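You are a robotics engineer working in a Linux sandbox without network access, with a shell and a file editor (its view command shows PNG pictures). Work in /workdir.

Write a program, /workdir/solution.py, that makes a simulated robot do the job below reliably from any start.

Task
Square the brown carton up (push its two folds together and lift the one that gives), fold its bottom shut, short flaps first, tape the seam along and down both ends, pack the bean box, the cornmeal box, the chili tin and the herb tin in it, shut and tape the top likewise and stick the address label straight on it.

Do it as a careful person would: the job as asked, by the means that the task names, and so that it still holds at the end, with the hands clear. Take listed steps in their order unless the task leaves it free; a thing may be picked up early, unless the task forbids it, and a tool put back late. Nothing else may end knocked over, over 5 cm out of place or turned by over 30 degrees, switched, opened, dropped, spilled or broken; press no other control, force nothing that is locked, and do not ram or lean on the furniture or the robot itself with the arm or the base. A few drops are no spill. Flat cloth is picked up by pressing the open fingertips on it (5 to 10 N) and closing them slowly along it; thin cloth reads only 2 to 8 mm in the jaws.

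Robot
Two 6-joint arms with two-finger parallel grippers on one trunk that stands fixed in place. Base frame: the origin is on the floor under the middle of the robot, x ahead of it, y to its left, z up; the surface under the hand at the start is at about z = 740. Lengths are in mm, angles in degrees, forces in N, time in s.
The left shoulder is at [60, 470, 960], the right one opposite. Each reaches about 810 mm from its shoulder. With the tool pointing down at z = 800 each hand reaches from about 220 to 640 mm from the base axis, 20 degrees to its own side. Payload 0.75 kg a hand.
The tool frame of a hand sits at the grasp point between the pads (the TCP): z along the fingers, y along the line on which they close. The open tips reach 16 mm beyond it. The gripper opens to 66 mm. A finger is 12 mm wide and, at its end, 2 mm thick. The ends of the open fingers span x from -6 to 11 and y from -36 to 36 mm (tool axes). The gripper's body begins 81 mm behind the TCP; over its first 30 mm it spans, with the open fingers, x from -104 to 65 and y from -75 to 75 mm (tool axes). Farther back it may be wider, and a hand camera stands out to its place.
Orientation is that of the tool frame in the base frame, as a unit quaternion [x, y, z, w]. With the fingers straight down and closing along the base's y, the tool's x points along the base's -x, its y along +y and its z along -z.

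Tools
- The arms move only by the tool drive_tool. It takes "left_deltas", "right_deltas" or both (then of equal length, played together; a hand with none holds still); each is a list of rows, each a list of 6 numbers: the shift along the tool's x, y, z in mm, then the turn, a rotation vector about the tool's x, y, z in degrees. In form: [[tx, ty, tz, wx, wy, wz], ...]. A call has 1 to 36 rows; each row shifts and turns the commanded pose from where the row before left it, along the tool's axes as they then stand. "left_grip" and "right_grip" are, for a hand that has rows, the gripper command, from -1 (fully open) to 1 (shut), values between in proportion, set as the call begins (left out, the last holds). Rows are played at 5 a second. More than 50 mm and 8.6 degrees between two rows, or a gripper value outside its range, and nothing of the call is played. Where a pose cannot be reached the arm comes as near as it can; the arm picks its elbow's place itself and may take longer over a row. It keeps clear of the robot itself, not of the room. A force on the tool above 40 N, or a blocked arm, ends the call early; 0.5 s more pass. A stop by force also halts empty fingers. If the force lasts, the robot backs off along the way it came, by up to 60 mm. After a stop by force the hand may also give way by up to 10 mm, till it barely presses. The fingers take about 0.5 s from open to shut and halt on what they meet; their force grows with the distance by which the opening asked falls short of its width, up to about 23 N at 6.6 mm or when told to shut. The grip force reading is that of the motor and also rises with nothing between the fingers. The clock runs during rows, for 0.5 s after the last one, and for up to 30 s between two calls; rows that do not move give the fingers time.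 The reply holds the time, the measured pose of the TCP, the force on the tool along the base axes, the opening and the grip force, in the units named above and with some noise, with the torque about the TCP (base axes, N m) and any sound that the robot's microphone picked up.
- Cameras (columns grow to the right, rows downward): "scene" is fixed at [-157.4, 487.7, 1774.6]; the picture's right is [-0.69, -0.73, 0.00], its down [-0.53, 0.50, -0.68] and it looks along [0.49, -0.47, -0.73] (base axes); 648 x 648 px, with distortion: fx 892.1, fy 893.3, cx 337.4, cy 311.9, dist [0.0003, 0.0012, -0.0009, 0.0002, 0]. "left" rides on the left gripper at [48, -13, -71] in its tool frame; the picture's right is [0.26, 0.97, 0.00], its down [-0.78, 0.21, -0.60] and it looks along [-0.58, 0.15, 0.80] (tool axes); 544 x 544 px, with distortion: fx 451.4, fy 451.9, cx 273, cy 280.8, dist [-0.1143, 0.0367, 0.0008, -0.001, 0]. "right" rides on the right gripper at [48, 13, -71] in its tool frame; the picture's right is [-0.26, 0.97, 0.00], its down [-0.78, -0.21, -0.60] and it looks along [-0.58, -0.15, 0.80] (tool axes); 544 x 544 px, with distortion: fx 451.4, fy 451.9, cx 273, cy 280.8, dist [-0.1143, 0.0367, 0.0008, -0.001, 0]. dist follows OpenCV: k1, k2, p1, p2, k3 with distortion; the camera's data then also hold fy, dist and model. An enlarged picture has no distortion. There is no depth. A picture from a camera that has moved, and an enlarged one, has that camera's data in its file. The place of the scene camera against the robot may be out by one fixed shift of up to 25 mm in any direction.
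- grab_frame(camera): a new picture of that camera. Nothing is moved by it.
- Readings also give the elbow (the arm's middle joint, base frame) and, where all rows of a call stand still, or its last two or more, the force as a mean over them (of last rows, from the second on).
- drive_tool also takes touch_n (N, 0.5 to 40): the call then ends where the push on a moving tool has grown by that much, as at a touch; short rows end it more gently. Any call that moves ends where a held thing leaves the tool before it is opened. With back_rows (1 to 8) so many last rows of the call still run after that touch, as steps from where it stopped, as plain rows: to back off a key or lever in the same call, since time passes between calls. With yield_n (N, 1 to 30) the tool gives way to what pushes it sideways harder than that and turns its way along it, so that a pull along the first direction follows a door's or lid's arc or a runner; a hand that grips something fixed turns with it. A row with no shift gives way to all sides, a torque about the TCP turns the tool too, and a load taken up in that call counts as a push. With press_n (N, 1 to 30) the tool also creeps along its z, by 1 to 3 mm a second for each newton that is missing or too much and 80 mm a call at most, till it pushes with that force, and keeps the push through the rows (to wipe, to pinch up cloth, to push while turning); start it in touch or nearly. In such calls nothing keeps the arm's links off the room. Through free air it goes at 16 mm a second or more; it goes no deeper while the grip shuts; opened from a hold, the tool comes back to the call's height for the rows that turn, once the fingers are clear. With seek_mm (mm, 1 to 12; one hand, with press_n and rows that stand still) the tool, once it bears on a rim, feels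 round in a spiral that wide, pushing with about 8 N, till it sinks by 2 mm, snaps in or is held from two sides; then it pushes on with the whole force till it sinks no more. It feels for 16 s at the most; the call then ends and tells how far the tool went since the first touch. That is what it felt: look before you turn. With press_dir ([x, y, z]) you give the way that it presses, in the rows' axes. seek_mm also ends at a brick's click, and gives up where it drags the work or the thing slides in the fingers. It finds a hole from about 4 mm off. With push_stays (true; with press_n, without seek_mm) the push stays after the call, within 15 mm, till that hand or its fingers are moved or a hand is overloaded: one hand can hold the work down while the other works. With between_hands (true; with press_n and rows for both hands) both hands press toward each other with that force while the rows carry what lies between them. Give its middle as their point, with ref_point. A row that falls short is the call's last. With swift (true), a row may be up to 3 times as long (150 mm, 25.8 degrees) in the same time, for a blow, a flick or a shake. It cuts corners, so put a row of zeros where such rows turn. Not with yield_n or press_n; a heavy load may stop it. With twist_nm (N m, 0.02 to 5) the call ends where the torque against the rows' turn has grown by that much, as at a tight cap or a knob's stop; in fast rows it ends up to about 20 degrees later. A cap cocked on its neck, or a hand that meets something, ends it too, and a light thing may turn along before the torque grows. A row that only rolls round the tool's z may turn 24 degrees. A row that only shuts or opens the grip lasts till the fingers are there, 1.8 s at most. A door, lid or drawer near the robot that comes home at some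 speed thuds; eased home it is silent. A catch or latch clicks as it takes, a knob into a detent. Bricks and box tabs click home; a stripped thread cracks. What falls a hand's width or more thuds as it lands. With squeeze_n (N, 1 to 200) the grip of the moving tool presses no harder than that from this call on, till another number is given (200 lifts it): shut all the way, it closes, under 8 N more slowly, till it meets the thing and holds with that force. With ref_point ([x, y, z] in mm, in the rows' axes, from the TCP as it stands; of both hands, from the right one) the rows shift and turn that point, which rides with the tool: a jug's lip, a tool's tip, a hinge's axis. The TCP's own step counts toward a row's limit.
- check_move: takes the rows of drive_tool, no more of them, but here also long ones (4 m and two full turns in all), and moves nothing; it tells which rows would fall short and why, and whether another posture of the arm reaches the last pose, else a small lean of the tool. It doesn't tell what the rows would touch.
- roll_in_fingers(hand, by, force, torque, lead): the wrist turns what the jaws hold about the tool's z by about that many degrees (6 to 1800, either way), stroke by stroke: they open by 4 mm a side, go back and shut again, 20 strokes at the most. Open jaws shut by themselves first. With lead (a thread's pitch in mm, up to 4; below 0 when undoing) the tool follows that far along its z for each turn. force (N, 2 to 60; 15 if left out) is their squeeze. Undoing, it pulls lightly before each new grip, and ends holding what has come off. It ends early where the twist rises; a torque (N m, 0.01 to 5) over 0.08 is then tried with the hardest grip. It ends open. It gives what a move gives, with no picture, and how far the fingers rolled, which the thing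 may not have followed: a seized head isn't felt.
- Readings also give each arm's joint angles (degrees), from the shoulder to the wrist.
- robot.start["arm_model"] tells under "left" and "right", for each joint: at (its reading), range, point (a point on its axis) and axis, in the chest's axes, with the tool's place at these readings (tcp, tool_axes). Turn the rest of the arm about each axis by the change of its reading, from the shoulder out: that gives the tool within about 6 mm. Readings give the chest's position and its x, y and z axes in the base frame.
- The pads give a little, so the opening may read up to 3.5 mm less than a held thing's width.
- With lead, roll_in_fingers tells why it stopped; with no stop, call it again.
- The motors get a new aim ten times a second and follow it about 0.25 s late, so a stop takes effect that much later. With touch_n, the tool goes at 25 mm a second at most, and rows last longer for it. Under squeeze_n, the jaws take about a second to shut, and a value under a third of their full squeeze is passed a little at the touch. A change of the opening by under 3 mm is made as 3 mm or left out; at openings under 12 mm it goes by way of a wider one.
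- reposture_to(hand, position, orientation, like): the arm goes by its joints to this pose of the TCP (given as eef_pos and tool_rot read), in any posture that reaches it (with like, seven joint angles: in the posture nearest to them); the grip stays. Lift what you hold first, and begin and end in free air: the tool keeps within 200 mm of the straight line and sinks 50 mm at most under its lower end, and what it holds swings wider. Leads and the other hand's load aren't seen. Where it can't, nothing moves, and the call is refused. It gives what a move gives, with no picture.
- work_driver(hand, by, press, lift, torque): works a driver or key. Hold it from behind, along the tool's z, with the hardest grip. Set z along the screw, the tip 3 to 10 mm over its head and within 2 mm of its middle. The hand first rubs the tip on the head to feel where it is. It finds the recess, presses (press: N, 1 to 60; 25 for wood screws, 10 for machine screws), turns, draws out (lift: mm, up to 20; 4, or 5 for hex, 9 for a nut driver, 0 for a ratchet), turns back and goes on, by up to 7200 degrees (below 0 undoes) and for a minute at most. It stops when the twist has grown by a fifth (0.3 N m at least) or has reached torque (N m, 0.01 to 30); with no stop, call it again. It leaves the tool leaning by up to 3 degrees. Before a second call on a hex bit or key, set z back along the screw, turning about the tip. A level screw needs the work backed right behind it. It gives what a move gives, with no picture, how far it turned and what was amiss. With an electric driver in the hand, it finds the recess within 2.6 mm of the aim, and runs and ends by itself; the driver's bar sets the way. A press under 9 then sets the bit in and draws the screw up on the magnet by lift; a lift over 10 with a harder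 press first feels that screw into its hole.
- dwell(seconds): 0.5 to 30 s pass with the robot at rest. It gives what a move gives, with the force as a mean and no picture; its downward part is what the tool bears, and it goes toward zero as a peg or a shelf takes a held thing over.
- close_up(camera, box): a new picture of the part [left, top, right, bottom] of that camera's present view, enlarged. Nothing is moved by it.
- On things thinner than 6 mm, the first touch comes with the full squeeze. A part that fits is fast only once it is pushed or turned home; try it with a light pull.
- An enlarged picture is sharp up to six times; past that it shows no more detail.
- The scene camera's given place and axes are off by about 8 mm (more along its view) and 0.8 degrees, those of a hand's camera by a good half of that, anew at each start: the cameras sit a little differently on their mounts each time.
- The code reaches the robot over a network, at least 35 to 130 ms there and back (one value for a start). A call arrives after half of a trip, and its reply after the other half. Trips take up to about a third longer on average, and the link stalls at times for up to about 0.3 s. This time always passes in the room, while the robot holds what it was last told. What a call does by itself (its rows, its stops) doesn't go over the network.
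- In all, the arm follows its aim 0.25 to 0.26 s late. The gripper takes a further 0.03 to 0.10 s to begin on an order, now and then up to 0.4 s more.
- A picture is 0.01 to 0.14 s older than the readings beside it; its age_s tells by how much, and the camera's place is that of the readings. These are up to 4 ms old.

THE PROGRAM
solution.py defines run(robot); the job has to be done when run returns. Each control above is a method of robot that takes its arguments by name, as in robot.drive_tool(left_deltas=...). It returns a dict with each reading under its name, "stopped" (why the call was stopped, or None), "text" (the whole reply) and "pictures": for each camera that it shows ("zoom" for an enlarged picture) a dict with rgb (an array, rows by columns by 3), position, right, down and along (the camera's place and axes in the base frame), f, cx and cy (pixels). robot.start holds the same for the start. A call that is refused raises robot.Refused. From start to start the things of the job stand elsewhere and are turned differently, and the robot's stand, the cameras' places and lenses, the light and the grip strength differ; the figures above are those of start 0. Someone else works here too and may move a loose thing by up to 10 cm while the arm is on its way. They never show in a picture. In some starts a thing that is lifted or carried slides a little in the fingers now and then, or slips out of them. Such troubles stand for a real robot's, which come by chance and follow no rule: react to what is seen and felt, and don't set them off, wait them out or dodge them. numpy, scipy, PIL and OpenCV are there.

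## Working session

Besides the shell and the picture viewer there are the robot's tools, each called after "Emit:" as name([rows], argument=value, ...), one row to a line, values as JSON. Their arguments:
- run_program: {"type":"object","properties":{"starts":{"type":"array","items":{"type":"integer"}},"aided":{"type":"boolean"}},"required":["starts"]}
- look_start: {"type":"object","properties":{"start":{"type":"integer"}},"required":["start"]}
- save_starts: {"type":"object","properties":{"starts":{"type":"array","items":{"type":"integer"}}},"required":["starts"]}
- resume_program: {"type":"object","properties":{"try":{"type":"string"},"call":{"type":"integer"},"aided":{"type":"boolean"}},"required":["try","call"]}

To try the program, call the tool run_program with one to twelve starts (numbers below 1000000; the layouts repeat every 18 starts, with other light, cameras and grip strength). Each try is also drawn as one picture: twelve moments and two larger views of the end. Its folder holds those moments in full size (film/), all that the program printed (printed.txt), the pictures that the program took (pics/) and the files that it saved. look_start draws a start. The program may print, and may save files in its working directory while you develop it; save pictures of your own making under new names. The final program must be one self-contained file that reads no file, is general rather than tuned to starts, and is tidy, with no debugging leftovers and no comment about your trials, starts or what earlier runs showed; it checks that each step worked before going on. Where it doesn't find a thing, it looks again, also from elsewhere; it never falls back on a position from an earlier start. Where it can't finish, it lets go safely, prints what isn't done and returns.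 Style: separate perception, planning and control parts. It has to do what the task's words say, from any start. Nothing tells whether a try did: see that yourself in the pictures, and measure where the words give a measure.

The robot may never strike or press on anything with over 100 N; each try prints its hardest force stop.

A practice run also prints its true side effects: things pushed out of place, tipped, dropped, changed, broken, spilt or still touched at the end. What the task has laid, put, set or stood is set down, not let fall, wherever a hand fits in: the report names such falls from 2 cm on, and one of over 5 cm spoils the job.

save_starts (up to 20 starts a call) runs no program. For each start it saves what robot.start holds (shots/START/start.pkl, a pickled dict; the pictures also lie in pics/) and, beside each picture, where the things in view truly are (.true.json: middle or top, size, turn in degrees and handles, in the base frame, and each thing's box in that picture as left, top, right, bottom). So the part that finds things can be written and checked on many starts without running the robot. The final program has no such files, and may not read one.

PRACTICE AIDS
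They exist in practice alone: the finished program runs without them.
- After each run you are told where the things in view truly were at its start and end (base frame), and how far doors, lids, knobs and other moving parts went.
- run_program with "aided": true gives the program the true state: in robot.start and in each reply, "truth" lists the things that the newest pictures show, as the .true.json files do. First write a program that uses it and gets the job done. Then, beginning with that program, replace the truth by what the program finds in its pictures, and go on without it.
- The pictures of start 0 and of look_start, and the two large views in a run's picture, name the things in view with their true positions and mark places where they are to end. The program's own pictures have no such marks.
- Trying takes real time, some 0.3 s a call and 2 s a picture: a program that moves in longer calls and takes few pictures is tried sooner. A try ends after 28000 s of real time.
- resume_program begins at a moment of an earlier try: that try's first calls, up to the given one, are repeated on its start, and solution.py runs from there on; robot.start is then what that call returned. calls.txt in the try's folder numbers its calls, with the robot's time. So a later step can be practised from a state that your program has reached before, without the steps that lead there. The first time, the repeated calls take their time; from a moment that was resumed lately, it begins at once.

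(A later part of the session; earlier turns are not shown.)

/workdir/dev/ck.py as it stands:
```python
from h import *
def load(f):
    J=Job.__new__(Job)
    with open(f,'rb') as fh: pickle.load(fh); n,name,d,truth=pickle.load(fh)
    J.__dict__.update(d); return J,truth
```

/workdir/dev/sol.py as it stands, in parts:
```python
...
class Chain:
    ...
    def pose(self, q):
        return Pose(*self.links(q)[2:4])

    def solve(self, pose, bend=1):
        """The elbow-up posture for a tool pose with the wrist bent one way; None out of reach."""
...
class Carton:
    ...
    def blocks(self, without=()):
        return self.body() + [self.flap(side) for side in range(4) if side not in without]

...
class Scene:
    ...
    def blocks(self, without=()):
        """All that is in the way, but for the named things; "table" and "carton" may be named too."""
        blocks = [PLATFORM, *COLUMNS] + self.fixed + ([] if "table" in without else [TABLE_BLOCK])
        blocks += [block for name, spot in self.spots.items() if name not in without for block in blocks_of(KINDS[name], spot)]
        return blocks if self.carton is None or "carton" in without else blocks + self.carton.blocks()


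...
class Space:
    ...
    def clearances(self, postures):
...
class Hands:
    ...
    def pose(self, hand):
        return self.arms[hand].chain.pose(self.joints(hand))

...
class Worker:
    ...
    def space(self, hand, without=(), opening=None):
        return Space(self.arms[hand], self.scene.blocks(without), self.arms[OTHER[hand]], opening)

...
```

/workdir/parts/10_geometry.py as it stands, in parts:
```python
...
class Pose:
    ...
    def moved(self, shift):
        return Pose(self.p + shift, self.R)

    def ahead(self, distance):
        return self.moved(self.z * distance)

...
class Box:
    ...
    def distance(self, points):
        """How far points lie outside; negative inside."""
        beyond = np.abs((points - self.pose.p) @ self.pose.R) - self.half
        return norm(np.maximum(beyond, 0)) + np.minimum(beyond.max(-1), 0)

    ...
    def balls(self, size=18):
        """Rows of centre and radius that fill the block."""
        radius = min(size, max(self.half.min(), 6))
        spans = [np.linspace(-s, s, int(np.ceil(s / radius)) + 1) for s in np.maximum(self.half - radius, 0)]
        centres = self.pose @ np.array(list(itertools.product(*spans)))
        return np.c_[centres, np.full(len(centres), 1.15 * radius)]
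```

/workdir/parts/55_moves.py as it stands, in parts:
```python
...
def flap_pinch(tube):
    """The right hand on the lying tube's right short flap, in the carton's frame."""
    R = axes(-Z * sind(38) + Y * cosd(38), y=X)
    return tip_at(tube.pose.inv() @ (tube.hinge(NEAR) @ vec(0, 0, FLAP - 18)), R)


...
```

```bash
cd /workdir; sed -n 1,300p parts/70_job.py
```

```text
# ======================================================================================================================
# The job
# ======================================================================================================================

# From where the standing carton is looked at, in this order: hand, azimuth, tilt and distance.
VIEWPOINTS = [("left", -60, 55, 400), ("right", 150, 12, 350), ("right", 75, 66, 380), ("left", -80, 30, 380),
              ("right", 40, 45, 420), ("left", -35, 45, 420)]
# From where the tape on each face is looked at, and by how much it differs from the card at the least.
TAPE_VIEWPOINTS = {TOP: [("right", 150, 12, 350), ("right", 60, 20, 300)],
                   FAR: [("right", 135, 45, 280), ("right", 170, 25, 280)],
                   NEAR: [("right", 45, 45, 280), ("left", -45, 45, 300)]}
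TAPE_CONTRAST = 0.12


class Job(Worker):
    """The steps of the job, each of which checks its own outcome."""

    def __init__(self, robot):
        super().__init__(robot)
        self.sites = self.lying = self.holding = None

    def attempt(self, step):
        """Does a step; after trouble it frees the hands and does what is left of the step."""
        for _ in range(3):
            try:
                return step()
            except Trouble as trouble:
                self.recover(trouble)
        return step()

    def recover(self, trouble):
        """Draws both hands back from the work, puts down what they carry, and looks at the standing carton again."""
        for hand in ("right", "left"):
            arm = self.arms[hand]
            if arm.load is None and 0.5 < self.hands.opening(hand) < 8:
                self.hands.grip(hand, 30)
            if hand == "left":
                self.let_up(self.scene.carton)
            self.back_off(hand)
            if arm.load is not None and arm.load.name in GOODS:
                self.set_down(hand, arm.load.name, arm.load.grasp, self.scene.spots[arm.load.name])
            elif arm.load is not None:
                self.put_gun_back()
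        if self.scene.carton is not None and self.scene.carton.pose.z[2] > 0.5:
            self.sight_carton()

    def stands_in(self, name, room):
        return gap_between(blocks_of(GOODS[name], self.scene.spots[name]), room) < -8

    def make_room(self):
        """Chooses where to work, and moves the goods that stand there, or that could not be fetched once the carton does."""
        spots = self.scene.spots
        self.sites = choose_sites(self.spaces([*GOODS, "flat carton", "table"]), spots["flat carton"])
        room = working_room(self.sites, spots["flat carton"])
        carton = Carton.standing(upright_spot(self.sites.station), 90, (0, -28, 0, -28), True).blocks()

        def later(name):
            return self.spaces([name, "flat carton"], carton)["left"]

        for _ in range(2 * len(GOODS)):
            hindering = [name for name in GOODS if self.stands_in(name, room)]
            remote = [name for name in GOODS if best_grasp(later(name), spots[name], goods_grasps(name))[0] < 6]
            if not any(self.bring(name, later(name), goods_grasps(name, (0, 12, -12)), room) for name in hindering + remote):
                break
        if hindering:
            raise Trouble("the goods could not be put aside")

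    def sight_flat(self):
        last = self.scene.spots["flat carton"]
        self.park("left")
        view = self.look("right", last @ vec(0, -HALF_WIDTH, 0), 30, 12, 420)
        spot = find([view], FLAT, last, 130, 45) or self.seek("flat carton")
        (x, y, yaw), _, _ = fit_outline([view], "brown", lambda v: Carton.lying(level(v[0], v[1], TABLE, v[2]), 2).solids(),
                                        (*spot.p[:2], spot.yaw), (8, 8, 3), (9, 6, 4, 3))
        self.scene.spots["flat carton"] = level(x, y, TABLE, yaw)
        return self.scene.spots["flat carton"]

    def place_flat(self):
        """Drags the flat carton, one end at a time, to where both hands reach its folds."""
        goal = self.sites.flat
        for _ in range(8):
            spot = self.sight_flat()
            misses = {along: norm(goal @ (Y * along) - spot @ (Y * along)) for along in (70, -220)}
            if max(misses.values()) < 14:
                return
            along = 70 if misses[70] > 14 else -220
            space = self.space("right", ["flat carton", "table"], 0)
            ways = [[flat_drag(spot.blend(goal, share), along, turn) for share in (0, 0.5, 1)] for turn in range(0, 360, 30)]
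            way = max(ways, key=lambda poses: space.rate(poses) - abs(self.arms["right"].chain.solve(poses[0])[5]) / 50)
            self.travel("right", way[0].moved(Z * 40), 0)
            self.hands.move({"right": way[0].moved(Z * 3)}, step=12)
            self.hands.move({"right": way[:1] * 5 + way[1:]}, step=10, press_n=6)
            self.hands.withdraw("right", Z * 50)
        raise Trouble("the flat carton could not be drawn into place")

    def sight_tube(self, spot):
        """Finds the lying carton, however far it is open; gives its spot and its corner's angle."""
        def build(values):
            return Carton.lying(level(*values[:2], TABLE, values[2]), values[3])

        starts = [(spot.p[0], spot.p[1] + shift, spot.yaw, corner) for corner in range(2, 136, 22) for shift in (-50, 0, 50, 100)]
        views, middle = [], spot @ vec(-30, 0, 75)
        for round_ in range(2):
            views += [self.look("right", middle, 40 + 40 * round_, 35, 400), self.look("left", middle, -55 - 25 * round_, 45, 420)]
            values = find_carton(views, build, starts, (16, 16, 5, 10))
            if values is not None:
                self.scene.spots.pop("flat carton", None)
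                self.scene.carton, self.lying = build(values), level(*values[:2], TABLE, values[2])
                return self.lying, max(values[3], 2)
        raise Trouble("the carton is not to be made out")

    def lift_fold(self, spot, corner, rise):
        """Pushes the folds together and lifts the right one, rise above its middle; True if it came along."""
        hands = self.hands
        outward = {hand: spot.y * SIDE[hand] for hand in HANDS}
        starts = {"left": fold_stop(spot, corner).moved(outward["left"] * 8),
                  "right": fold_hook(spot, corner).moved(outward["right"] * 8 + Z * rise)}
        for hand, opening in (("right", FULL_OPENING), ("left", 0)):
            self.travel(hand, starts[hand].ahead(-50), opening)
        hands.move({hand: starts[hand].moved(Z * 6) for hand in HANDS}, step=12)
        hands.move({"left": pressing(starts["left"], -3 * Z), "right": starts["right"]}, step=4)
        hands.settle("right")
        stages = [(corner, 3)] + [stage for stage in ((2.1, 15), (4, 24), (10, 26), (20, 16), (32, 9), (45, 5)) if stage[0] > corner]
        hands.move({"left": [pressing(fold_stop(spot, angle), force * outward["right"] - 3 * Z) for angle, force in stages],
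                    "right": [pressing(fold_hook(spot, angle).moved(Z * rise * (angle < 20)), force * outward["left"])
                              for angle, force in stages]}, step=7)
        view = self.snap("right")
        return max((corner, 45), key=lambda angle: likeness([view], "brown", Carton.lying(spot, angle).solids())) >= 45

    def bend_over(self, spot, corner):
        """Opens the carton on, and bends it so far past square that it springs back to square; gives its spot."""
        hands, tube = self.hands, spot.moved(spot.y * ((self.sites.tube.p - spot.p) @ spot.y))
        stages = [(spot.blend(tube, share), corner + (90 - corner) * share) for share in np.linspace(0.1, 1, 10)]
        hands.move({"left": [pressing(fold_stop(*stage).moved(Z * 3), -4 * spot.y) for stage in stages],
                    "right": [pressing(fold_hook(*stage), 4 * spot.y) for stage in stages]}, step=12)
        hands.move({"right": pressing(top_drag(tube, 90), 4 * spot.y - 18 * Z)}, step=5, turn=3)
        away = fold_stop(tube, 90).ahead(-30)
        hands.move({"left": [away, away.moved(tube.y * 110 + Z * 130)]})
        hands.move({"right": [pressing(top_drag(tube, angle), np.interp(angle, (100, 135), (-18, -7)) * Z + 3 * spot.y)
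                              for angle in np.linspace(94, 135, 10)]}, step=8)
        hands.call("dwell", seconds=8)
        hands.move({"right": [pressing(top_drag(tube, angle), -4 * Z) for angle in np.linspace(130, 105, 6)]
                    + [top_drag(tube, 100).moved(Z * 50)]}, step=12)
        return tube

    def square(self):
        spot, corner = (self.scene.spots["flat carton"], 2) if self.lying is None else self.sight_tube(self.lying)
        for rise in (1, -2, 4, 1, 7):
            if corner > 80:
                return
            self.lying = spot
            if self.lift_fold(spot, corner, rise):
                spot = self.bend_over(spot, max(corner, 45))
            else:
                self.hands.move({hand: self.hands.pose(hand).ahead(-50).moved(Y * 10 * SIDE[hand]) for hand in HANDS})
            self.scene.carton = Carton.lying(spot, 90)
            spot, corner = self.sight_tube(spot)
        raise Trouble("the carton would not stay square")

    def stand(self):
        """Takes the tube by a short flap and stands it on the station, bottom up."""
        hands, tube = self.hands, self.scene.carton
        if tube.pose.z[2] < 0.5:
            goal, pinch = Carton.standing(self.sites.station, tube.corner, (0, 0, 0, 0), False), flap_pinch(tube)
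            self.park("left")
            self.travel("right", (tube.pose @ pinch).ahead(-40), 40)
            hands.move({"right": tube.pose @ pinch}, step=12)
            if not 0.5 < hands.grip("right", 0, squeeze_n=200) < 7:
                hands.move({"right": (tube.pose @ pinch).ahead(-40)}, opening={"right": 40})
                self.sight_tube(self.lying)
                raise Trouble("the flap is not in the hand")
            hands.move({"right": [frame @ pinch for frame in turning_up(tube, goal)]}, step=20)
            self.scene.carton = goal
            hands.move({"right": goal.pose @ pinch}, step=6)
            hands.grip("right", 30)
            hands.move({"right": (goal.pose @ pinch).ahead(-50)}, step=15)
        self.sight_carton()

    def sight_carton(self, hands=HANDS):
        """Finds the standing carton again: where it is, how square it is and how its upper flaps stand."""
        known = self.scene.carton

        def build(values):
            return Carton(level(*values[:2], known.pose.p[2], values[2]), values[3], values[4:], known.lower)

        place = vec(*known.pose.p[:2], known.pose.yaw, known.corner)
        starts = [np.r_[place, known.upper]]
        starts += [np.r_[place, known.with_flaps({side: angle}).upper] for side in range(4) for angle in (0, 45)]
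        views = []
        for hand, *viewpoint in (entry for entry in VIEWPOINTS if entry[0] in hands):
            views.append(self.look(hand, known.pose.p - Z * 25, *viewpoint))
            if len(views) == 3:
                starts += [starts[0] + np.r_[x, y, np.zeros(6)] for x in (-60, 0, 60) for y in (-60, 0, 60)]
            values = find_carton(views, build, starts, (12, 12, 4, 3, 12, 12, 12, 12)) if len(views) > 1 else None
            if values is not None:
                self.scene.carton = build(values)
                return self.scene.carton
        raise Trouble("the carton is not to be made out")

    def fold_short(self, side):
        """Bends a short flap so far in that it stays nearly shut."""
        hands, carton = self.hands, self.scene.carton
        farthest = 131 if carton.lower.any() else 138

        def pull(angle, depth):
            return flap_pull(carton, side, angle, 1, 1 if side == FAR else -1, depth, 46 if side == FAR else 42)

        first = max(carton.upper[side] - 4, -10)
        self.travel("right", pull(first, -35), 0)
        hands.move({"right": [pull(angle, np.interp(angle, (first, first + 3, 30, 60), (0, 8, 6, 2)))
                              for angle in np.r_[first, np.linspace(first + 3, farthest, 24)]]}, step=10)
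        hands.call("dwell", seconds=6)
        hands.move({"right": [pull(122, 0), pull(108, 0), pull(108, -130)]})
        self.scene.carton = carton.with_flaps({side: 78})

    def fold_shorts(self):
        for side in (FAR, NEAR):
            if self.scene.carton.upper[side] < 65:
                self.park("left")
                self.fold_short(side)
                if self.sight_carton().upper[side] < 65:
                    raise Trouble("a short flap did not stay in")

    def fold_longs(self):
        """Folds the long flaps over the short ones, which the right hand holds down till the first one covers them.

        Ends with the left hand holding both shut.
        """
        hands, carton = self.hands, self.scene.carton

        def push(side, first, last, depth):
            return [flap_push(carton, side, angle, depth) for angle in np.linspace(first, last, int(abs(last - first) / 5) + 2)]

        covered = max(carton.upper[[LEFT, RIGHT]]) > 28
        if not covered:
            self.travel("right", short_flap_hold(carton, 110), FULL_OPENING)
        self.travel("left", flap_push(carton, LEFT, carton.upper[LEFT], -25), 0)
        if not covered:
            hands.move({"right": short_flap_hold(carton, 35)})
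            hands.move({"right": short_flap_hold(carton, -6)}, step=6)
            hands.move({"left": push(LEFT, carton.upper[LEFT], 35, 6)}, step=8, hold=1)
            hands.move({"right": [short_flap_hold(carton, 40), short_flap_hold(carton, 110),
                                  short_flap_hold(carton, 120).moved(-carton.pose.y * 100)]})
        aside = flap_push(carton, LEFT, 88, 3).moved(carton.pose.y * 36)
        hands.move({"left": push(LEFT, carton.upper[LEFT] if covered else 35, 88, 3) + [aside]}, step=10)
        self.scene.carton = carton.with_flaps({LEFT: 85})
        self.travel("right", flap_push(carton, RIGHT, carton.upper[RIGHT], -25), 0)
        hands.move({"right": push(RIGHT, carton.upper[RIGHT], 50, 6) + push(RIGHT, 55, 85, 3) + [seam_hold(carton, -1)]}, step=8)
        hands.call("dwell", seconds=3)
        hands.move({"left": [aside.moved(carton.pose.y * 25 + Z * 25), aside.moved(carton.pose.y * 50 + Z * 110)]}, step=15)
        self.scene.carton = carton.with_flaps({LEFT: 88, RIGHT: 85, FAR: 88, NEAR: 88})
        self.hold_down(self.sight_carton(["left"]), -55)
        hands.move({"right": [seam_hold(carton, 35), seam_hold(carton, 70).moved(-carton.pose.y * 70)]})
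        self.scene.carton = self.scene.carton.with_flaps(dict.fromkeys(range(4), 90))
        if min(self.sight_carton(["right"]).upper[[LEFT, RIGHT]]) < 75:
            raise Trouble("a long flap did not stay shut")

    def hold_down(self, carton, along):
        """The left hand presses both long flaps shut, and the carton onto the table."""
        if self.holding != along:
            self.let_up(carton)
            self.travel("left", straddle(carton, along, 75).moved(carton.pose.y * 6), FULL_OPENING)
            self.hands.move({"left": [straddle(carton, along, 8), pressing(straddle(carton, along, 0), -22 * Z)]}, step=10)
            self.holding = along

    def let_up(self, carton):
        if self.holding is not None:
            along, self.holding = self.holding, None
            self.hands.move({"left": [straddle(carton, along, 30), straddle(carton, along, 75).moved(carton.pose.y * 150)]})

    def take_gun(self):
        hands, arm, spot = self.hands, self.arms["right"], self.scene.spots["tape gun"]
        spot = self.verify(self.look("right", spot @ vec(-160, 40, 40), spot.yaw, 20, 340), "tape gun")
        pose = spot.moved(Z * GUN_HEIGHT) @ GUN_GRASP
        self.travel("right", pose.ahead(-90), 48)
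        hands.settle("right")
        hands.move({"right": pose}, step=15)
        hands.grip("right", 0, squeeze_n=200)
        balls = np.vstack([block.balls() for block in blocks_of(GUN, GUN_HELD.inv() @ Pose(-Z * GUN_HEIGHT))])
        arm.load = Load("tape gun", GUN_HELD, balls, GUN_WEIGHT, GUN_HELD.inv() @ GUN_CENTRE)
        hands.move({"right": pose.moved(Z * 120)}, step=15, hold=4)
        arm.opening = hands.opening("right")
        self.check_hold("right", "tape gun")

    def put_gun_back(self):
        hands, pose = self.hands, self.scene.spots["tape gun"].moved(Z * GUN_HEIGHT) @ GUN_HELD
        if self.arms["right"].q[4] < 0:
            self.turn_wrist(gun_at(self.scene.carton, TOP, -HALF_LENGTH - CARD - ROLLER, 120).pose)
        self.travel("right", pose.moved(Z * 110), without=["tape gun"])
        hands.move({"right": pose.moved(Z * 30)}, step=20)
        hands.settle("right")
        hands.move({"right": pose.moved(Z * 7)}, step=6)
        hands.grip("right", 40)
        self.arms["right"].load = None
        hands.move({"right": [pose.moved(Z * 7).ahead(-40), pose.ahead(-110)]}, step=15)

    def roll(self, carton, face, places, force):
        """Rolls the gun through places along and above the seam; it makes up for the arm's lag, and presses harder where
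        no tape comes off.
```

```bash
cd /workdir; sed -n 300,560p parts/70_job.py; cat parts/80_run.py; ls runs | tail -30
```

```text
        Yields for each place how far it lies from the last rip, and how far the hand has gone on for want of a surface.
        """
        hands, roller, shift, taken = self.hands, GUN_HELD.inv().p, np.zeros(3), vec(*places[0])
        into, gains = {FAR: -X, TOP: -Z, NEAR: X}[face], [1.0, 1.08, 1.16]
        for place in places:
            while True:
                goal = gun_at(carton, face, *(place + shift[::2]), gains[0] * vec(*force))
                hands.move({"right": goal._replace(pose=goal.pose.moved(carton.pose.y * shift[1]))}, step=6, turn=2)
                taken = vec(*place) if hands.heard("rip") else taken
                if len(gains) == 1 or norm(place - taken) < 1.1 * TAPE_STRETCH or (face != TOP and place[1] > -4):
                    break
                gains.pop(0)
            error = (hands.pose("right") @ roller - self.arms["right"].aim @ roller) @ carton.pose.R
            shift -= 0.5 * (error + shift) * (into == 0)
            if face == TOP:
                shift[2] += 0.3 * (hands.force("right")[2] + GUN_WEIGHT + gains[0] * force[1])
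            shift = np.clip(shift, -16, 16)
            yield norm(place - taken), error @ into

    def tape_far_end(self, carton):
        """Rolls tape up the far wall and over its rim."""
        hands, touch = self.hands, HALF_LENGTH + CARD + ROLLER
        self.hold_down(carton, -55)
        self.travel("right", gun_at(carton, FAR, touch + 32, -48).pose)
        hands.move({"right": gun_at(carton, FAR, touch + 14, -48)}, step=10)
        hands.move({"right": gun_at(carton, FAR, touch, -48, (-4, 0))}, step=5, turn=2)
        for _ in self.roll(carton, FAR, [(touch, z) for z in range(-44, 13, 4)], (-7.3, 0)):
            pass
        hands.move({"right": [gun_at(carton, FAR, touch + 10, 20), gun_at(carton, FAR, touch + 14, 40)]}, step=8, turn=2)

    def tape_top(self, carton, first, drag):
        """Rolls tape along the seam from a place on; the left hand makes way once half of it holds the flaps.

        drag is the push along the seam that the gun is rocked by. False if the tape stopped coming off.
        """
        hands, top = self.hands, ROLLER + CARD / 2
        if first > -8:
            self.hold_down(carton, -55)
        else:
            self.let_up(carton)
        self.travel("right", gun_at(carton, TOP, first, top + 34).pose)
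        hands.move({"right": gun_at(carton, TOP, first, top + 10)}, step=10)
        way = np.r_[first, first, np.arange(first, -HALF_LENGTH - 3, -6)]
        for along, (bare, _) in zip(way, self.roll(carton, TOP, [(x, top) for x in way], (-drag, -13.5))):
            if bare > 2.2 * TAPE_STRETCH or along + bare < TAPE_STRETCH - HALF_LENGTH - 3:
                break
            if along < -8 and bare < TAPE_STRETCH:
                self.let_up(carton)
        hands.move({"right": gun_at(carton, TOP, along, top + 26)}, step=10)
        return bare < 2.2 * TAPE_STRETCH

    def turn_wrist(self, pose):
        """Takes the gun to a pose that needs the wrist bent the other way."""
        arm = self.arms["right"]
        self.hands.move({"right": arm.chain.turn_over(arm.q, arm.chain.solve(pose, -np.sign(arm.q[4])), GUN_HELD.inv().p)}, step=15)

    def tape_near_end(self, carton):
        """Rolls tape down the near wall, and draws the gun away till the tape parts."""
        hands, touch = self.hands, -HALF_LENGTH - CARD - ROLLER
        self.let_up(carton)
        self.travel("right", gun_at(carton, TOP, touch, 45).pose)
        self.turn_wrist(gun_at(carton, NEAR, touch - 14, 24).pose)
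        self.hold_down(carton, 5)
        hands.move({"right": gun_at(carton, NEAR, touch - 14, -10)}, step=10)
        hands.move({"right": gun_at(carton, NEAR, touch, -10, (2, 0))}, step=5, hold=1)
        way = np.r_[-6, np.arange(-8, -44, -5)]
        for height, (_, ahead) in zip(way, self.roll(carton, NEAR, [(touch, z) for z in way], (6.8, -0.5))):
            if ahead > 11:
                break
        hands.move({"right": gun_at(carton, NEAR, touch - 10, height + 6)}, step=6, turn=2)
        hands.move({"right": [gun_at(carton, NEAR, touch - 14, 20), gun_at(carton, NEAR, touch - 20, 110)]}, step=15)
        self.let_up(carton)

    def sight_tape(self):
        """For each face, the stretches of the seam that have no tape."""
        carton, bare = self.scene.carton, {}
        for face, viewpoints in TAPE_VIEWPOINTS.items():
            stretches = carton.stretches(face)
            contrasts = np.full(len(stretches), np.nan)
            for hand, *viewpoint in viewpoints:
                unseen = [stretch.p for stretch, contrast in zip(stretches, contrasts) if not contrast > TAPE_CONTRAST]
                if unseen:
                    view = self.look(hand, np.mean(unseen, 0), *viewpoint)
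                    contrasts = np.fmax(contrasts, [tape_contrast(view, stretch) for stretch in align(view, carton).stretches(face)])
            bare[face] = [stretch for stretch, contrast in zip(stretches, contrasts) if not contrast > TAPE_CONTRAST]
        return bare

    def tape(self):
        """Tapes the seam and both ends, and goes over what is still bare with a fresh hold on the gun."""
        bare = {face: self.scene.carton.stretches(face) for face in (FAR, TOP, NEAR)}
        for _ in range(6):
            if self.holding is None:
                if min(self.sight_carton().upper[[LEFT, RIGHT]]) < 75:
                    self.fold_longs()
                    bare[TOP] = self.scene.carton.stretches(TOP)
                else:
                    bare = self.sight_tape()
            if not any(bare.values()):
                return
            carton, laid, drag = self.scene.carton, True, 0.5
            self.take_gun()
            if bare[FAR]:
                self.tape_far_end(carton)
                bare[FAR], drag = [], 3.2
            if bare[TOP]:
                along = max((carton.pose.inv() @ stretch.p)[0] for stretch in bare[TOP])
                laid = self.tape_top(carton, min(along + TAPE_STRETCH, HALF_LENGTH - 10 - 3.5 * drag), drag)
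            if bare[NEAR] and laid:
                self.tape_near_end(carton)
            self.put_gun_back()
            if laid:
                self.let_up(carton)
        raise Trouble("the tape did not take")

    def flip(self):
        """Clamps the carton between both hands' fingertips and turns it over in the air."""
        hands, carton = self.hands, self.scene.carton
        if carton.lower.any():
            return
        first, last = level(*carton.pose.p[:2], TABLE, carton.pose.yaw), upright_spot(self.sites.station)

        def clamp(spot, rise, gap, roll):
            return {hand: wall_clamp(spot.moved(Z * rise), hand, gap, roll) for hand in HANDS}

        for hand, pose in clamp(first, 0, 45, 90).items():
            self.travel(hand, pose, 0)
        hands.move(clamp(first, 0, 12, 90), step=15)
        hands.settle(*HANDS)
        hands.move(clamp(first, 0, -8, 90), step=5, hold=2)
        way = [clamp(first, 60, -8, 90)]
        way += [clamp(first.blend(last, turn / 180), min(110, 150 - abs(turn - 90)), -8, 90 + turn) for turn in range(15, 181, 15)]
        hands.move({hand: [poses[hand] for poses in way] for hand in HANDS}, step=15)
        self.scene.carton = Carton.standing(last, 180 - carton.corner, carton.lower, True)
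        hands.move(clamp(last, 15, -8, 270), step=12)
        hands.move(clamp(last, -2, -8, 270), step=5, hold=2)
        hands.move(clamp(last, 0, 30, 270), step=10)
        hands.move(clamp(last, 110, 60, 270))
        self.sight_carton()

    def bend_longs(self, sense, farthest):
        """Bends both long flaps at once, so that the carton stays put: outward (sense -1) or back in (1)."""
        hands, carton, sides = self.hands, self.scene.carton, {"left": LEFT, "right": RIGHT}

        def touch(hand, angle, depth):
            pose = flap_pull(carton, sides[hand], angle, sense, -sense * SIDE[hand], 0, 46 if sense < 0 else -35)
            return pose.moved(-Z * depth if sense < 0 else -Y * SIDE[hand] * depth)

        starts = {hand: sense * carton.upper[side] for hand, side in sides.items()}
        for hand in HANDS:
            self.travel(hand, touch(hand, starts[hand], -35), 0)
        hands.move({hand: [touch(hand, angle, 3) for angle in np.linspace(starts[hand], farthest, 12)] for hand in HANDS}, step=8, hold=2)
        hands.move({hand: [touch(hand, angle, -10) for angle in (farthest - 15, farthest - 30)]
                    + [touch(hand, farthest - 30, -10).moved(Z * 60)] for hand in HANDS}, step=15)
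        self.scene.carton = carton.with_flaps(dict.fromkeys(sides.values(), sense * (farthest - 27)))
        self.sight_carton()

    def spread(self):
        if max(self.scene.carton.upper[[LEFT, RIGHT]]) > -18:
            self.bend_longs(-1, 63)
        if max(self.scene.carton.upper[[LEFT, RIGHT]]) > -18:
            raise Trouble("the long flaps did not stay spread")

    def unspread(self):
        if min(self.scene.carton.upper[[LEFT, RIGHT]]) < -12:
            self.bend_longs(1, 12)
        if min(self.scene.carton.upper[[LEFT, RIGHT]]) < -12:
            raise Trouble("the long flaps did not stay upright")

    def fetch(self, name):
        """Gets a box or tin into the right hand's reach, putting others aside where they hinder that; gives the grasp."""
        spots, grasps = self.scene.spots, packing_grasps(name)
        room = [Box(self.scene.carton.pose, (-170, 0, -WALL), (60, HALF_WIDTH + 210, 0)), Box(spots[name], (-170, -90, 0), (170, 90, 50))]
        others = [other for other in GOODS if other != name and other in spots and self.stands_in(other, room)]
        for other in [None, *others]:
            if other:
                self.shift(other, free_places(self.scene, other, room))
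            space = self.spaces([name])["right"]
            if best_grasp(space, spots[name], grasps)[0] > 5 or self.bring(name, space, grasps, []):
                return best_grasp(space, spots[name], grasps)[1]
        raise Trouble(f"the {name} cannot be brought to the right hand")

    def pack(self, name):
        """Sets a box or tin into the carton with the right hand."""
        hands, grasp = self.hands, self.fetch(name)
        self.park("left")
        self.pick("right", name, grasp)
        pose = packing_pose(self.scene.carton, name, grasp)
        self.travel("right", pose.moved(Z * 190), without=[name])
        self.check_hold("right", name)
        hands.settle("right")
        hands.move({"right": pose.moved(Z * 15)}, step=20)
        hands.move({"right": pose}, step=5)
        self.arms["right"].load = None
        del self.scene.spots[name]
        hands.grip("right", 58)
        hands.move({"right": [pose.ahead(-20), pose.ahead(-20).moved(Z * 170)]}, step=20)

    def pack_all(self):
        for name in GOODS:
            if name in self.scene.spots:
                self.pack(name)
        carton, missing = self.sight_carton(), list(GOODS)
        floor = level(*carton.pose.p[:2], TABLE + 2 * CARD, carton.pose.yaw)
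        for azimuth in (150, 30, 270):
            if missing:
                view = self.look("right", floor.p, azimuth, 6, 380)
                missing = [name for name in missing if find([view], GOODS[name]._replace(least=0.3), floor, 95) is None]
        for name in missing:
            self.scene.spots[name] = self.seek(name)
        if missing:
            raise Trouble(f"the {missing[0]} is not in the carton")

    def peel_label(self, place):
        """The left hand peels the label off its feeder and holds it over a place."""
        hands = self.hands
        self.park("right")
        view = self.look("left", self.scene.spots["label"].p + Z * LABEL_HEIGHT, -20, 20, 280)
        feeder = self.verify(view, "label").moved(Z * LABEL_HEIGHT)
        self.travel("left", label_pinch(feeder, -95, 10), 20)
        hands.move({"left": [label_pinch(feeder, -72, 0), label_pinch(feeder, -48, 0)]}, step=6)
        hands.settle("left")
        hands.grip("left", 0, squeeze_n=200)
        hands.move({"left": [label_pinch(feeder, *at) for at in ((-48, 15), (-75, 60), (-85, 110), (-85, 170))]}, step=12)
        hands.move({"left": label_pinch(place, -17, 125)})
        hanging = Box(place @ Pose((-17, 0, 125), rot(Y, 47)), (35, -25, -1), (90, 25, 1))
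        view = self.look("right", hanging.pose.p, 120, 35, 300)
        if np.median(view.sample(view.tint("bright"), view.project(hanging.balls()[:, :3]))) < 0.7:
            raise Trouble("the label is not in the hand")

    def label(self):
        """The left hand lays the label on the left flap, over the tape's edge; the right one dabs it down."""
        hands, place = self.hands, self.scene.carton.pose @ Pose((0, 30, CARD / 2))
        self.peel_label(place)
        self.travel("right", dab(place, 50, 70).moved(-Y * 130), 0)
        hands.move({"left": label_pinch(place, -17, 100)}, step=10)
        hands.settle("left")
        hands.move({"left": [label_pinch(place, *at) for at in ((-17, 80), (-17, 66), (-27, 45), (-38, 22), (-42, 13))]}, step=5)
        hands.move({"right": [dab(place, 30, 40).moved(-Y * 20), dab(place, 30, 14)]})
        hands.move({"right": pressing(dab(place, 30, 0), -6 * Z)}, step=4, hold=2)
        hands.grip("left", 10)
        hands.move({"left": label_pinch(place, -70, 16)}, step=5)
        hands.move({"left": label_pinch(place, -110, 70).moved(Y * 100)})
        way = [dab(place, 30, 18)]
        for along in (10, -15, -45, 45):
            way += [dab(place, along, 18), *[pressing(dab(place, along, 0), -6 * Z)] * 3, dab(place, along, 18)]
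        hands.move({"right": way}, step=8)
        spot = find([self.look("right", place.p, 90, 15, 330)], STUCK_LABEL, place, 40, 30)
        if spot is None or abs(wrap(spot.yaw - place.yaw, 180)) > 8:
            raise Trouble("the label does not lie straight on the carton")

    def finish(self):
        self.park(*HANDS)
# Each step of the job: what it does, and the method of Job that does it.
STEPS = [("finding the things", "survey"), ("making room", "make_room"), ("placing the flat carton", "place_flat"),
         ("squaring the carton", "square"), ("standing it bottom up", "stand"),
         ("folding the bottom's short flaps", "fold_shorts"), ("folding the bottom's long flaps", "fold_longs"),
         ("taping the bottom", "tape"), ("turning the carton over", "flip"), ("spreading the top flaps", "spread"),
         ("packing", "pack_all"), ("folding the top's short flaps", "fold_shorts"),
         ("raising the top's long flaps", "unspread"), ("folding the top's long flaps", "fold_longs"),
         ("taping the top", "tape"), ("sticking the label on", "label"), ("clearing the hands", "finish")]


def run(robot):
    job = Job(robot)
    for number, (_, method) in enumerate(STEPS):
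        try:
            job.attempt(getattr(job, method))
        except Trouble as trouble:
            print(f"Stopped: {trouble}. Not done: {', '.join(what for what, _ in STEPS[number:])}.")
            return
    print("The carton is packed, taped and labelled.")
098_start2
098_start3
098_start4
098_start5
098_start6
098_start7
098_start8
099_start1
099_start10
099_start12
099_start13
099_start3
099_start4
099_start5
099_start6
099_start7
099_start8
scene_0.pkl
scene_1.pkl
scene_10.pkl
scene_12.pkl
scene_13.pkl
scene_2.pkl
scene_3.pkl
scene_4.pkl
scene_5.pkl
scene_6.pkl
scene_7.pkl
scene_8.pkl
scene_9.pkl
```

```bash
cd /workdir; for s in 1 3 4 5 6 7 8; do echo "== $s"; grep -E "TROUBLE|RETRY" runs/099_start$s/log.txt | cut -c1-260 | tail -2; ls runs/099_start$s/ck_* | tail -1; done; cat dev/h.py | head -80; cat dev/tp.py; cat dev/exp.py solution.py
```

```text
== 1
  RETRY no free way for the left arm ['make_room:1626', '<genexpr>:1626', 'bring:1555', 'shift:1547', 'set_down:1530', 'travel:1413', 'route:844']
TROUBLE make_room no free way for the left arm ['attempt:1591', 'rc:51', 'recover:1604', 'set_down:1530', 'travel:1413', 'route:844']
runs/099_start1/ck_0067_01make_room.pkl
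== 3
  RETRY no free way for the right arm ['stand:1729', 'travel:1413', 'route:844']
TROUBLE stand no free way for the right arm ['attempt:1592', 'stand:1729', 'travel:1413', 'route:844']
runs/099_start3/ck_0135_04stand.pkl
== 4
  RETRY no free way for the right arm ['stand:1729', 'travel:1413', 'route:844']
TROUBLE stand no free way for the right arm ['attempt:1592', 'stand:1729', 'travel:1413', 'route:844']
runs/099_start4/ck_0181_04stand.pkl
== 5
  RETRY no free way for the right arm ['stand:1729', 'travel:1413', 'route:844']
TROUBLE stand no free way for the right arm ['attempt:1592', 'stand:1729', 'travel:1413', 'route:844']
runs/099_start5/ck_0228_04stand.pkl
== 6
  RETRY no free way for the left arm ['unspread:2028', 'bend_longs:2013', 'travel:1413', 'route:844']
TROUBLE unspread no free way for the left arm ['attempt:1592', 'unspread:2028', 'bend_longs:2013', 'travel:1413', 'route:844']
runs/099_start6/ck_0485_12unspread.pkl
== 7
  RETRY no free way for the right arm ['place_flat:1653', 'travel:1413', 'route:844']
TROUBLE place_flat no free way for the right arm ['attempt:1592', 'place_flat:1653', 'travel:1413', 'route:844']
runs/099_start7/ck_0114_02place_flat.pkl
== 8
  RETRY no free way for the right arm ['stand:1729', 'travel:1413', 'route:844']
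TROUBLE stand no free way for the right arm ['attempt:1592', 'stand:1729', 'travel:1413', 'route:844']
runs/099_start8/ck_0119_04stand.pkl
"""dev harness: logging proxy, checkpoints, scene peeks"""
import pickle, os, sys, time, traceback
from sol import *
import sol, dv
np.set_printoptions(precision=1,suppress=True,linewidth=220)
log=dv.log
CAL11={'left':([-.44,-.64,.27,1.09,-.04,-.37],[3.6,.3,-9.4,-.29,.27,.17]),'right':([.62,-.01,-.62,-1.81,.6,-1.71],[-.4,.06,-1.04,-.41,-.11,-.24])}
class Proxy:
    dry=False; owed=''
    def __init__(s,robot,calls=0):
        s.r=robot; s.calls=calls; s.start=robot.start; s.Refused=robot.Refused; s.truth={}; s.hands=None; s.quiet=False; s.n=0; s.scene=None; s.tag=''; s.fresh={}; s.note(robot.start)
        with open('replies.pkl','ab') as fh: pickle.dump((calls,{a:b for a,b in robot.start.items() if a not in('pictures','text')}),fh)
    def note(s,r):
        if r.get('pictures'): s.fresh={t['name']:t for t in r.get('truth') or []}; s.truth.update(s.fresh)
    def __getattr__(s,name):
        if name.startswith('__'): raise AttributeError(name)
        def f(**k):
            r=getattr(s.r,name)(**k); s.calls+=1; s.note(r); H=s.hands
            if name=='close_up': s.owed+=str(r.get('heard') or '')
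            elif s.owed: r['heard']=s.owed+' '+str(r.get('heard') or ''); s.owed=''
            with open('replies.pkl','ab') as fh: pickle.dump((s.calls,{a:b for a,b in r.items() if a not in('pictures','text')}),fh)
            if name in('drive_tool',) and H and not s.quiet:
                H.reply=r
                for h in HANDS:
                    if h+'_deltas' in k:
                        m=H.pose(h); a=H.arms[h].aim
                        log(f"#{s.calls} {h[0]}",m.p.round().astype(int),'e',m.p-a.p,'F',H.force(h).round().astype(int),'op',r[h+'_opening'],'q',H.joints(h).astype(int),r.get('heard') or '')
            if r.get('stopped'): log('  STOP',s.calls,r['stopped'][:160])
            for x in r:
                if 'out of reach' in x: log('  OOR',s.calls,str(r[x])[:160])
            for c,p in (r.get('pictures') or {}).items():
                s.n+=1; nm=f'v{s.n:03d}_{s.tag or k.get("camera")}'; s.tag=''
                cv2.imwrite(nm+'.jpg',p['rgb'][:,:,::-1],[1,92])
                if k.get('camera')!='scene' and H:
                    pickle.dump(dict(pic=p,truth=r.get('truth'),r={a:b for a,b in H.reply.items() if a not in('pictures','truth','text')},cam=k.get('camera'),cal={h:(a.offsets,a.mount,a.chain.shoulder) for h,a in H.arms.items()}),open(nm+'.pkl','wb'))
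            return r
        return f
    def peek(s,c,rad=250,tag='s'):
        v=s.scene; u=v.project(c); w=min(324,rad*v.K[0,0]/np.linalg.norm(c-v.pose.p)); u=np.clip(u,w,648-w); s.tag=tag
        s.close_up(camera='scene',box=[int(b) for b in(u[0]-w,u[1]-w,u[0]+w,u[1]+w)])
    def carton(s):
        t=s.truth.get('brown carton',{})
        log('   carton',t.get('centre'),t.get('yaw'),t.get('tilt'),'in',s.truth.get('brown carton inside',{}).get('top'),' '.join(f"{''.join(w[0] for w in k[13:].replace('back','k').split()[:2])}={v['now']:.0f}" for k,v in sorted(s.truth.items()) if 'now' in v))
    def show(s,*names):
        for k,t in s.fresh.items():
            if any(n in k for n in names): log('   ',k,t.get('centre'),t.get('yaw'),t.get('tilt'),t.get('foot_top_z'))
def rig(robot,resume=None):
    """bench for start 11 with its known calibration"""
    P=Proxy(robot,resume[1] if resume else 0); P.scene=dv.View(pickle.load(open('/workdir/shots/11/start.pkl','rb'))['pictures']['scene'])
    H=Hands(P); P.hands=H
    for h,a in H.arms.items():
        a.offsets=vec(*CAL11[h][0]); a.mount=nudge(vec(*CAL11[h][1])); a.chain.shoulder=a.chain.shoulder-Z*3; H.adopt(h); a.opening=H.opening(h)
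    return P,H
O=Pose()
ROOM=[Box(O,(200,-900,600),(900,900,740)),Box(O,(-400,-700,0),(190,700,830)),Box(Pose((590,-220,740),rot(Y,25)),(0,-240,0),(100,240,330))]
def travel(H,h,T,blocks,**k):
    a=H.arms[h]; q=a.chain.solve(T) if isinstance(T,Pose) else T
    if slack(q)<0: raise Trouble(f'unreachable {h} {T.p} {q}')
    if a.adrift: H.anchor(h)
    H.move({h:Space(a,ROOM+blocks,H.arms[OTHER[h]]).route(q)},step=38,turn=7,**k)
from stage import *
def held(slant,x=-184,z=-7): return Pose((x,32.6,z),axes(lean(X,slant),x=-X))
def gun_true(P,K):
    t=P.truth['red tape gun']; c=vec(*t['centre']); d=vec(*t['handles'][0])-c
    return c,d
def gun_fit(P,J):
    from scipy.optimize import least_squares
    H=J.hands; t=P.truth['red tape gun']; T=H.pose('right'); c=T.inv()@vec(*t['centre']); h=T.inv()@vec(*t['handles'][0])
    def G(v): return Pose(v[2:],rot(Z,v[1])@held(v[0]).R.T)
    def res(v): g=G(v); return np.r_[g@vec(-141.5,50.5,0)-c,g@vec(-234.6,32.6,0)-h]
    v=least_squares(res,np.r_[35,0,GUN_HELD.inv().p]).x
    return v,T@G(v),G(v).inv().p
def glog(P,J,tag=''):
    H=J.hands; t=P.truth['red tape gun']; T=H.pose('right'); v,G,tcp=gun_fit(P,J); K=J.scene.carton
    c=vec(*P.truth['brown carton inside']['top']); g=level(c[0],c[1],K.pose.p[2],wrap(P.truth['brown carton']['yaw']-K.pose.yaw,180)+K.pose.yaw).inv()@G
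    log(f'  {tag} slant {v[0]:.0f} rock {v[1]:.0f} tcp',tcp.round().astype(int),'roller',g.p.round().astype(int),'tilt %.0f yaw %.0f'%(np.degrees(g.z[2]),np.degrees(g.z[0])),'e',(T.p-H.arms['right'].aim.p).round().astype(int),'Mz %.2f'%(vec(*H.reply['right_moment'])@T.z),'F',H.force('right').round().astype(int),H.opening('right'),*H.sounds.split(),c[:2].astype(int)); H.sounds=''
def wound(K,place,Hd,wind,force):
    G=gun_at(K,*place); T=G@Hd
    return Push(T.turned(G.z,wind),K.pose.R@vec(*force),G.p)

def watch(P,J,every=False):
    """logs each roll with the places of its rips"""
    H=J.hands
    def see(t,x=0):
        if 'red tape gun' in P.truth: K=J.scene.carton; P.peek(K.pose.p+Z*40+X*x*.7,260); glog(P,J,t)
    _roll=Job.roll
    def roll(s,carton,face,places,force,*a):
        k=0 if face==TOP else 1; out=['R' if H.heard('rip') else '']
        try:
            for n,(p,(r,ah)) in enumerate(zip(places,_roll(s,carton,face,places,force,*a))):
                out.append(f"{p[k]:.0f}{'R' if H.heard('rip') else ''}"+(f"({ah:.0f})" if n%4==0 else '')); H.sounds=H.sounds.replace('rip','')
                if n in(1,8,25) or (every and face==TOP and n%2): see(f'at {p[k]:.0f}',p[0])
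                yield r,ah
        finally: log('  roll','FLNRT'[face],*out)
    Job.roll=roll
    _tc=sol.tape_contrast; got=[]
    def tc(v,s): c=_tc(v,s); got.append(c); return c
    sol.tape_contrast=tc
    _st=Job.sight_tape
    def st(s):
        got.clear(); b=_st(s); log('  contrasts',' '.join(f'{100*c:.0f}' for c in got),'| bare',{'FLNRT'[f]:len(v) for f,v in b.items()}); return b
    Job.sight_tape=st
    _sl=sol.slide
    def slide(v,m,a,span,*r):
        o=_sl(v,m,a,span,*r)
        if span<10 and getattr(P,'step',0)>0: log('   find',m[0][0],o[0].p,round(o[0].yaw,1),'score',round(o[1],2))
        return o
    sol.slide=slide
    if hasattr(Job,'recover'):
        _rc=Job.recover
        def rc(s,e): log('  RETRY',e,[f'{f.name}:{f.lineno}' for f in traceback.extract_tb(e.__traceback__)[1:]]); return _rc(s,e)
        Job.recover=rc
    return see
from tp import *
def run(robot):
    whole(robot,tape=True)
import sys, shutil, traceback
sys.path.insert(0,'/workdir/dev')
def run(robot):
    shutil.copy('/workdir/dev/exp.py','exp_used.txt'); shutil.copy('/workdir/dev/sol.py','sol_used.txt')
    import exp
    try: exp.run(robot)
    except Exception: exp.log(traceback.format_exc()[-900:])
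```

```bash
cd /workdir; cat > dev/t_route.py <<'E'
from ck import *
import glob
def explain(sp,q):
    c,r=sp.arm.chain.balls(q,sp.tool); c=c[0]
    d=np.array([b.distance(c)-r for b in sp.blocks]); i,j=np.unravel_index(d.argmin(),d.shape)
    return f'clear {sp.clearances(q)[0]:.1f} block {i} {sp.blocks[i].pose.p} ball {j}/{len(r)} {c[j]} {d.min():.1f}'
for s in (3,4,5,8):
    J,t=load(glob.glob(f'/workdir/runs/099_start{s}/ck_*04stand.pkl')[0])
    a=J.arms['right']; J.arms['left'].q=PARKED; tube=J.scene.carton
    goal=a.chain.solve((tube.pose@flap_pinch(tube)).ahead(-40)); sp=J.space('right',(),40)
    print(s,a.q,goal); print(' ',explain(sp,a.q)); print(' ',explain(sp,goal))
    for back in (20,50,100):
        q=a.chain.solve(a.chain.pose(goal).ahead(-back)); print('  back',back,q,explain(sp,q))
    for up in (20,50,100,160):
        q=a.chain.solve(a.chain.pose(goal).moved(Z*up)); print('  up',up,q,explain(sp,q))
E
./py dev/t_route.py; grep -n "def flap_pinch" -A14 parts/55_moves.py; sed -n 1,135p parts/10_geometry.py | grep -n "class Box" -A45
```

```text
3 [ 38.4 -27.3 113.    3.9  88.1  -9.3] [ 61.1 -14.  158.  -68.5  34.6 117.3]
  clear 52.6 block 2 [  60. -470.  925.] ball 0/47 [  23.7 -498.8 1120.6] 52.6
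  clear 10.7 block 25 [ 305.9 -208.8  895.2] ball 17/47 [ 251.3 -296.3  887.7] 10.7
  back 20 [ 65.  -19.5 157.8 -60.1  39.3 110.6] clear 17.6 block 25 [ 305.9 -208.8  895.2] ball 15/47 [ 246.  -299.5  889.8] 17.6
  back 50 [ 71.4 -26.8 156.7 -51.1  47.8 104.2] clear 30.0 block 25 [ 305.9 -208.8  895.2] ball 11/47 [ 237.4 -302.8  894.4] 30.0
  back 100 [ 83.2 -35.7 152.9 -42.7  63.7 101.2] clear 28.8 block 2 [  60. -470.  925.] ball 34/47 [ 151.9 -387.8 1006.8] 28.8
  up 20 [ 61.1 -19.2 156.4 -60.1  37.6 106.9] clear 5.0 block 25 [ 305.9 -208.8  895.2] ball 15/47 [ 258.3 -299.1  894.1] 5.0
  up 50 [ 61.1 -25.6 153.3 -50.9  43.   94.8] clear 4.7 block 25 [ 305.9 -208.8  895.2] ball 11/47 [ 268.1 -301.7  905. ] 4.7
  up 100 [ 61.1 -32.9 146.8 -41.7  52.6  81.3] clear 47.3 block 2 [  60. -470.  925.] ball 0/47 [  30.1 -524.2 1115.3] 47.3
  up 160 [ 61.1 -37.2 137.2 -36.2  63.4  71. ] clear 42.7 block 2 [  60. -470.  925.] ball 0/47 [  24.5 -534.4 1110.2] 42.7
4 [ 38.4 -27.3 113.2   3.9  87.8  -9.4] [ 59.1 -14.3 158.7 -70.6  32.8 116.8]
  clear 53.9 block 2 [  60. -470.  925.] ball 0/47 [  23.6 -498.8 1121.9] 53.9
  clear 10.7 block 25 [ 307.  -211.5  895.2] ball 17/47 [ 254.  -299.9  887.7] 10.7
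  back 20 [ 63.  -20.  158.6 -61.4  37.4 109.3] clear 17.6 block 25 [ 307.  -211.5  895.2] ball 15/47 [ 248.7 -303.2  889.8] 17.6
  back 50 [ 69.4 -27.7 157.6 -51.6  46.  102.2] clear 30.0 block 25 [ 307.  -211.5  895.2] ball 11/47 [ 240.2 -306.6  894.4] 30.0
  back 100 [ 81.5 -37.2 153.9 -42.9  62.4  98.8] clear 29.6 block 2 [  60. -470.  925.] ball 34/47 [ 156.2 -393.2 1006.8] 29.6
  up 20 [ 59.1 -19.6 157.1 -61.3  35.6 105.6] clear 5.0 block 25 [ 307.  -211.5  895.2] ball 15/47 [ 261.  -302.5  894.1] 5.0
  up 50 [ 59.1 -26.1 154.  -51.2  41.   92.7] clear 4.7 block 25 [ 307.  -211.5  895.2] ball 11/47 [ 270.9 -305.   905. ] 4.7
  up 100 [ 59.1 -33.5 147.4 -41.3  50.7  78.6] clear 47.9 block 2 [  60. -470.  925.] ball 0/47 [  27.3 -524.6 1115.9] 47.9
  up 160 [ 59.1 -37.9 137.9 -35.5  61.7  68.2] clear 43.1 block 2 [  60. -470.  925.] ball 0/47 [  21.4 -534.6 1110.6] 43.1
5 [ 34.2 -29.8 115.    4.3  88.8 -13.5] [ 60.8 -15.9 160.2 -68.4  35.  118.2]
  clear 52.1 block 2 [  60. -470.  925.] ball 0/47 [  15.8 -500.  1120.1] 52.1
  clear 10.7 block 25 [ 303.8 -222.7  895.2] ball 17/47 [ 247.2 -309.3  887.7] 10.7
  back 20 [ 65.1 -21.7 159.9 -59.6  40.1 111.2] clear 17.6 block 25 [ 303.8 -222.7  895.2] ball 15/47 [ 241.8 -312.4  889.8] 17.6
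  back 50 [ 72.  -29.2 158.6 -50.3  49.3 105. ] clear 30.0 block 25 [ 303.8 -222.7  895.2] ball 11/47 [ 233.1 -315.5  894.4] 30.0
  back 100 [ 84.9 -38.1 154.4 -42.1  66.1 102.7] clear 17.8 block 2 [  60. -470.  925.] ball 34/47 [ 145.7 -398.6 1006.8] 17.8
  up 20 [ 60.8 -21.4 158.6 -59.7  38.2 107.4] clear 5.0 block 25 [ 303.8 -222.7  895.2] ball 15/47 [ 254.1 -312.3  894. ] 5.0
  up 50 [ 60.8 -28.1 155.4 -50.4  43.9  95. ] clear 4.7 block 25 [ 303.8 -222.7  895.2] ball 11/47 [ 263.9 -315.1  905. ] 4.7
  up 100 [ 60.8 -35.5 148.6 -41.4  53.8  81.5] clear 46.1 block 2 [  60. -470.  925.] ball 0/47 [  26.3 -530.3 1113.9] 46.1
  up 160 [ 60.8 -39.8 138.9 -36.2  64.7  71.3] clear 41.7 block 2 [  60. -470.  925.] ball 0/47 [  20.9 -540.1 1108.4] 41.7
8 [ 36.3 -25.4 112.2   4.1  87.  -11.5] [ 61.3 -10.6 155.8 -69.1  35.4 120.2]
  clear 57.6 block 2 [  60. -470.  925.] ball 0/47 [  27.1 -494.2 1125.6] 57.6
  clear 10.7 block 25 [ 316.3 -202.3  895.1] ball 17/47 [ 258.4 -288.9  887.7] 10.7
  back 20 [ 64.9 -15.7 155.7 -61.2  39.6 113.9] clear 17.6 block 25 [ 316.3 -202.3  895.1] ball 15/47 [ 253.  -291.9  889.8] 17.6
  back 50 [ 70.8 -22.6 154.8 -52.3  47.4 107.6] clear 30.0 block 25 [ 316.3 -202.3  895.1] ball 11/47 [ 244.3 -294.9  894.4] 30.0
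  back 100 [ 81.6 -31.4 151.2 -43.6  62.1 103.6] clear 38.9 block 2 [  60. -470.  925.] ball 34/47 [ 155.7 -376.7 1006.8] 38.9
  up 20 [ 61.3 -15.6 154.4 -61.2  38.1 110.3] clear 5.0 block 25 [ 316.3 -202.3  895.1] ball 15/47 [ 265.3 -292.   894. ] 5.0
  up 50 [ 61.3 -21.9 151.5 -52.2  43.1  98.6] clear 4.8 block 25 [ 316.3 -202.3  895.1] ball 11/47 [ 275.1 -295.   905. ] 4.8
  up 100 [ 61.3 -29.3 145.3 -43.   52.4  85. ] clear 51.0 block 25 [ 316.3 -202.3  895.1] ball 23/47 [ 270.3 -295.   951.3] 51.0
  up 160 [ 61.3 -34.1 136.1 -37.3  63.1  74.3] clear 49.5 block 2 [  60. -470.  925.] ball 0/47 [  28.6 -527.1 1117.5] 49.5
59:def flap_pinch(tube):
60-    """The right hand on the lying tube's right short flap, in the carton's frame."""
61-    R = axes(-Z * sind(38) + Y * cosd(38), y=X)
62-    return tip_at(tube.pose.inv() @ (tube.hinge(NEAR) @ vec(0, 0, FLAP - 18)), R)
63-
64-
65-def turning_up(tube, goal):
66-    """Frames that take the carton from lying to standing. Its far edge stays on the table while its weight would skew it."""
67-    middle, frames = Pose(-Z * WALL / 2), []
68-    first, last = (tube.pose @ middle).p, (goal.pose @ middle).p
69-    for share in np.linspace(0, 1, 13)[1:]:
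70-        R = rot(Z, share * wrap(goal.pose.yaw - tube.pose.yaw)) @ tube.pose.R @ rot(X, 90 * share)
71-        frame = Pose(first + share * (last - first), R) @ middle.inv()
72-        lowest = np.vstack(Carton(frame, tube.corner).solids())[:, 2].min()
73-        frames.append(frame.moved(Z * (TABLE + np.interp(share, (0.65, 0.85), (-1, 15)) - lowest)))
115:class Box:
116-    """A block between two corners in a frame."""
117-
118-    def __init__(self, frame, low, high):
119-        self.pose = frame @ Pose((vec(*low) + high) / 2)
120-        self.half = np.abs(vec(*high) - low) / 2
121-
122-    def distance(self, points):
123-        """How far points lie outside; negative inside."""
124-        beyond = np.abs((points - self.pose.p) @ self.pose.R) - self.half
125-        return norm(np.maximum(beyond, 0)) + np.minimum(beyond.max(-1), 0)
126-
127-    def corners(self):
128-        return self.pose @ (np.array(list(itertools.product((-1, 1), repeat=3))) * self.half)
129-
130-    def balls(self, size=18):
131-        """Rows of centre and radius that fill the block."""
132-        radius = min(size, max(self.half.min(), 6))
133-        spans = [np.linspace(-s, s, int(np.ceil(s / radius)) + 1) for s in np.maximum(self.half - radius, 0)]
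134-        centres = self.pose @ np.array(list(itertools.product(*spans)))
135-        return np.c_[centres, np.full(len(centres), 1.15 * radius)]
```

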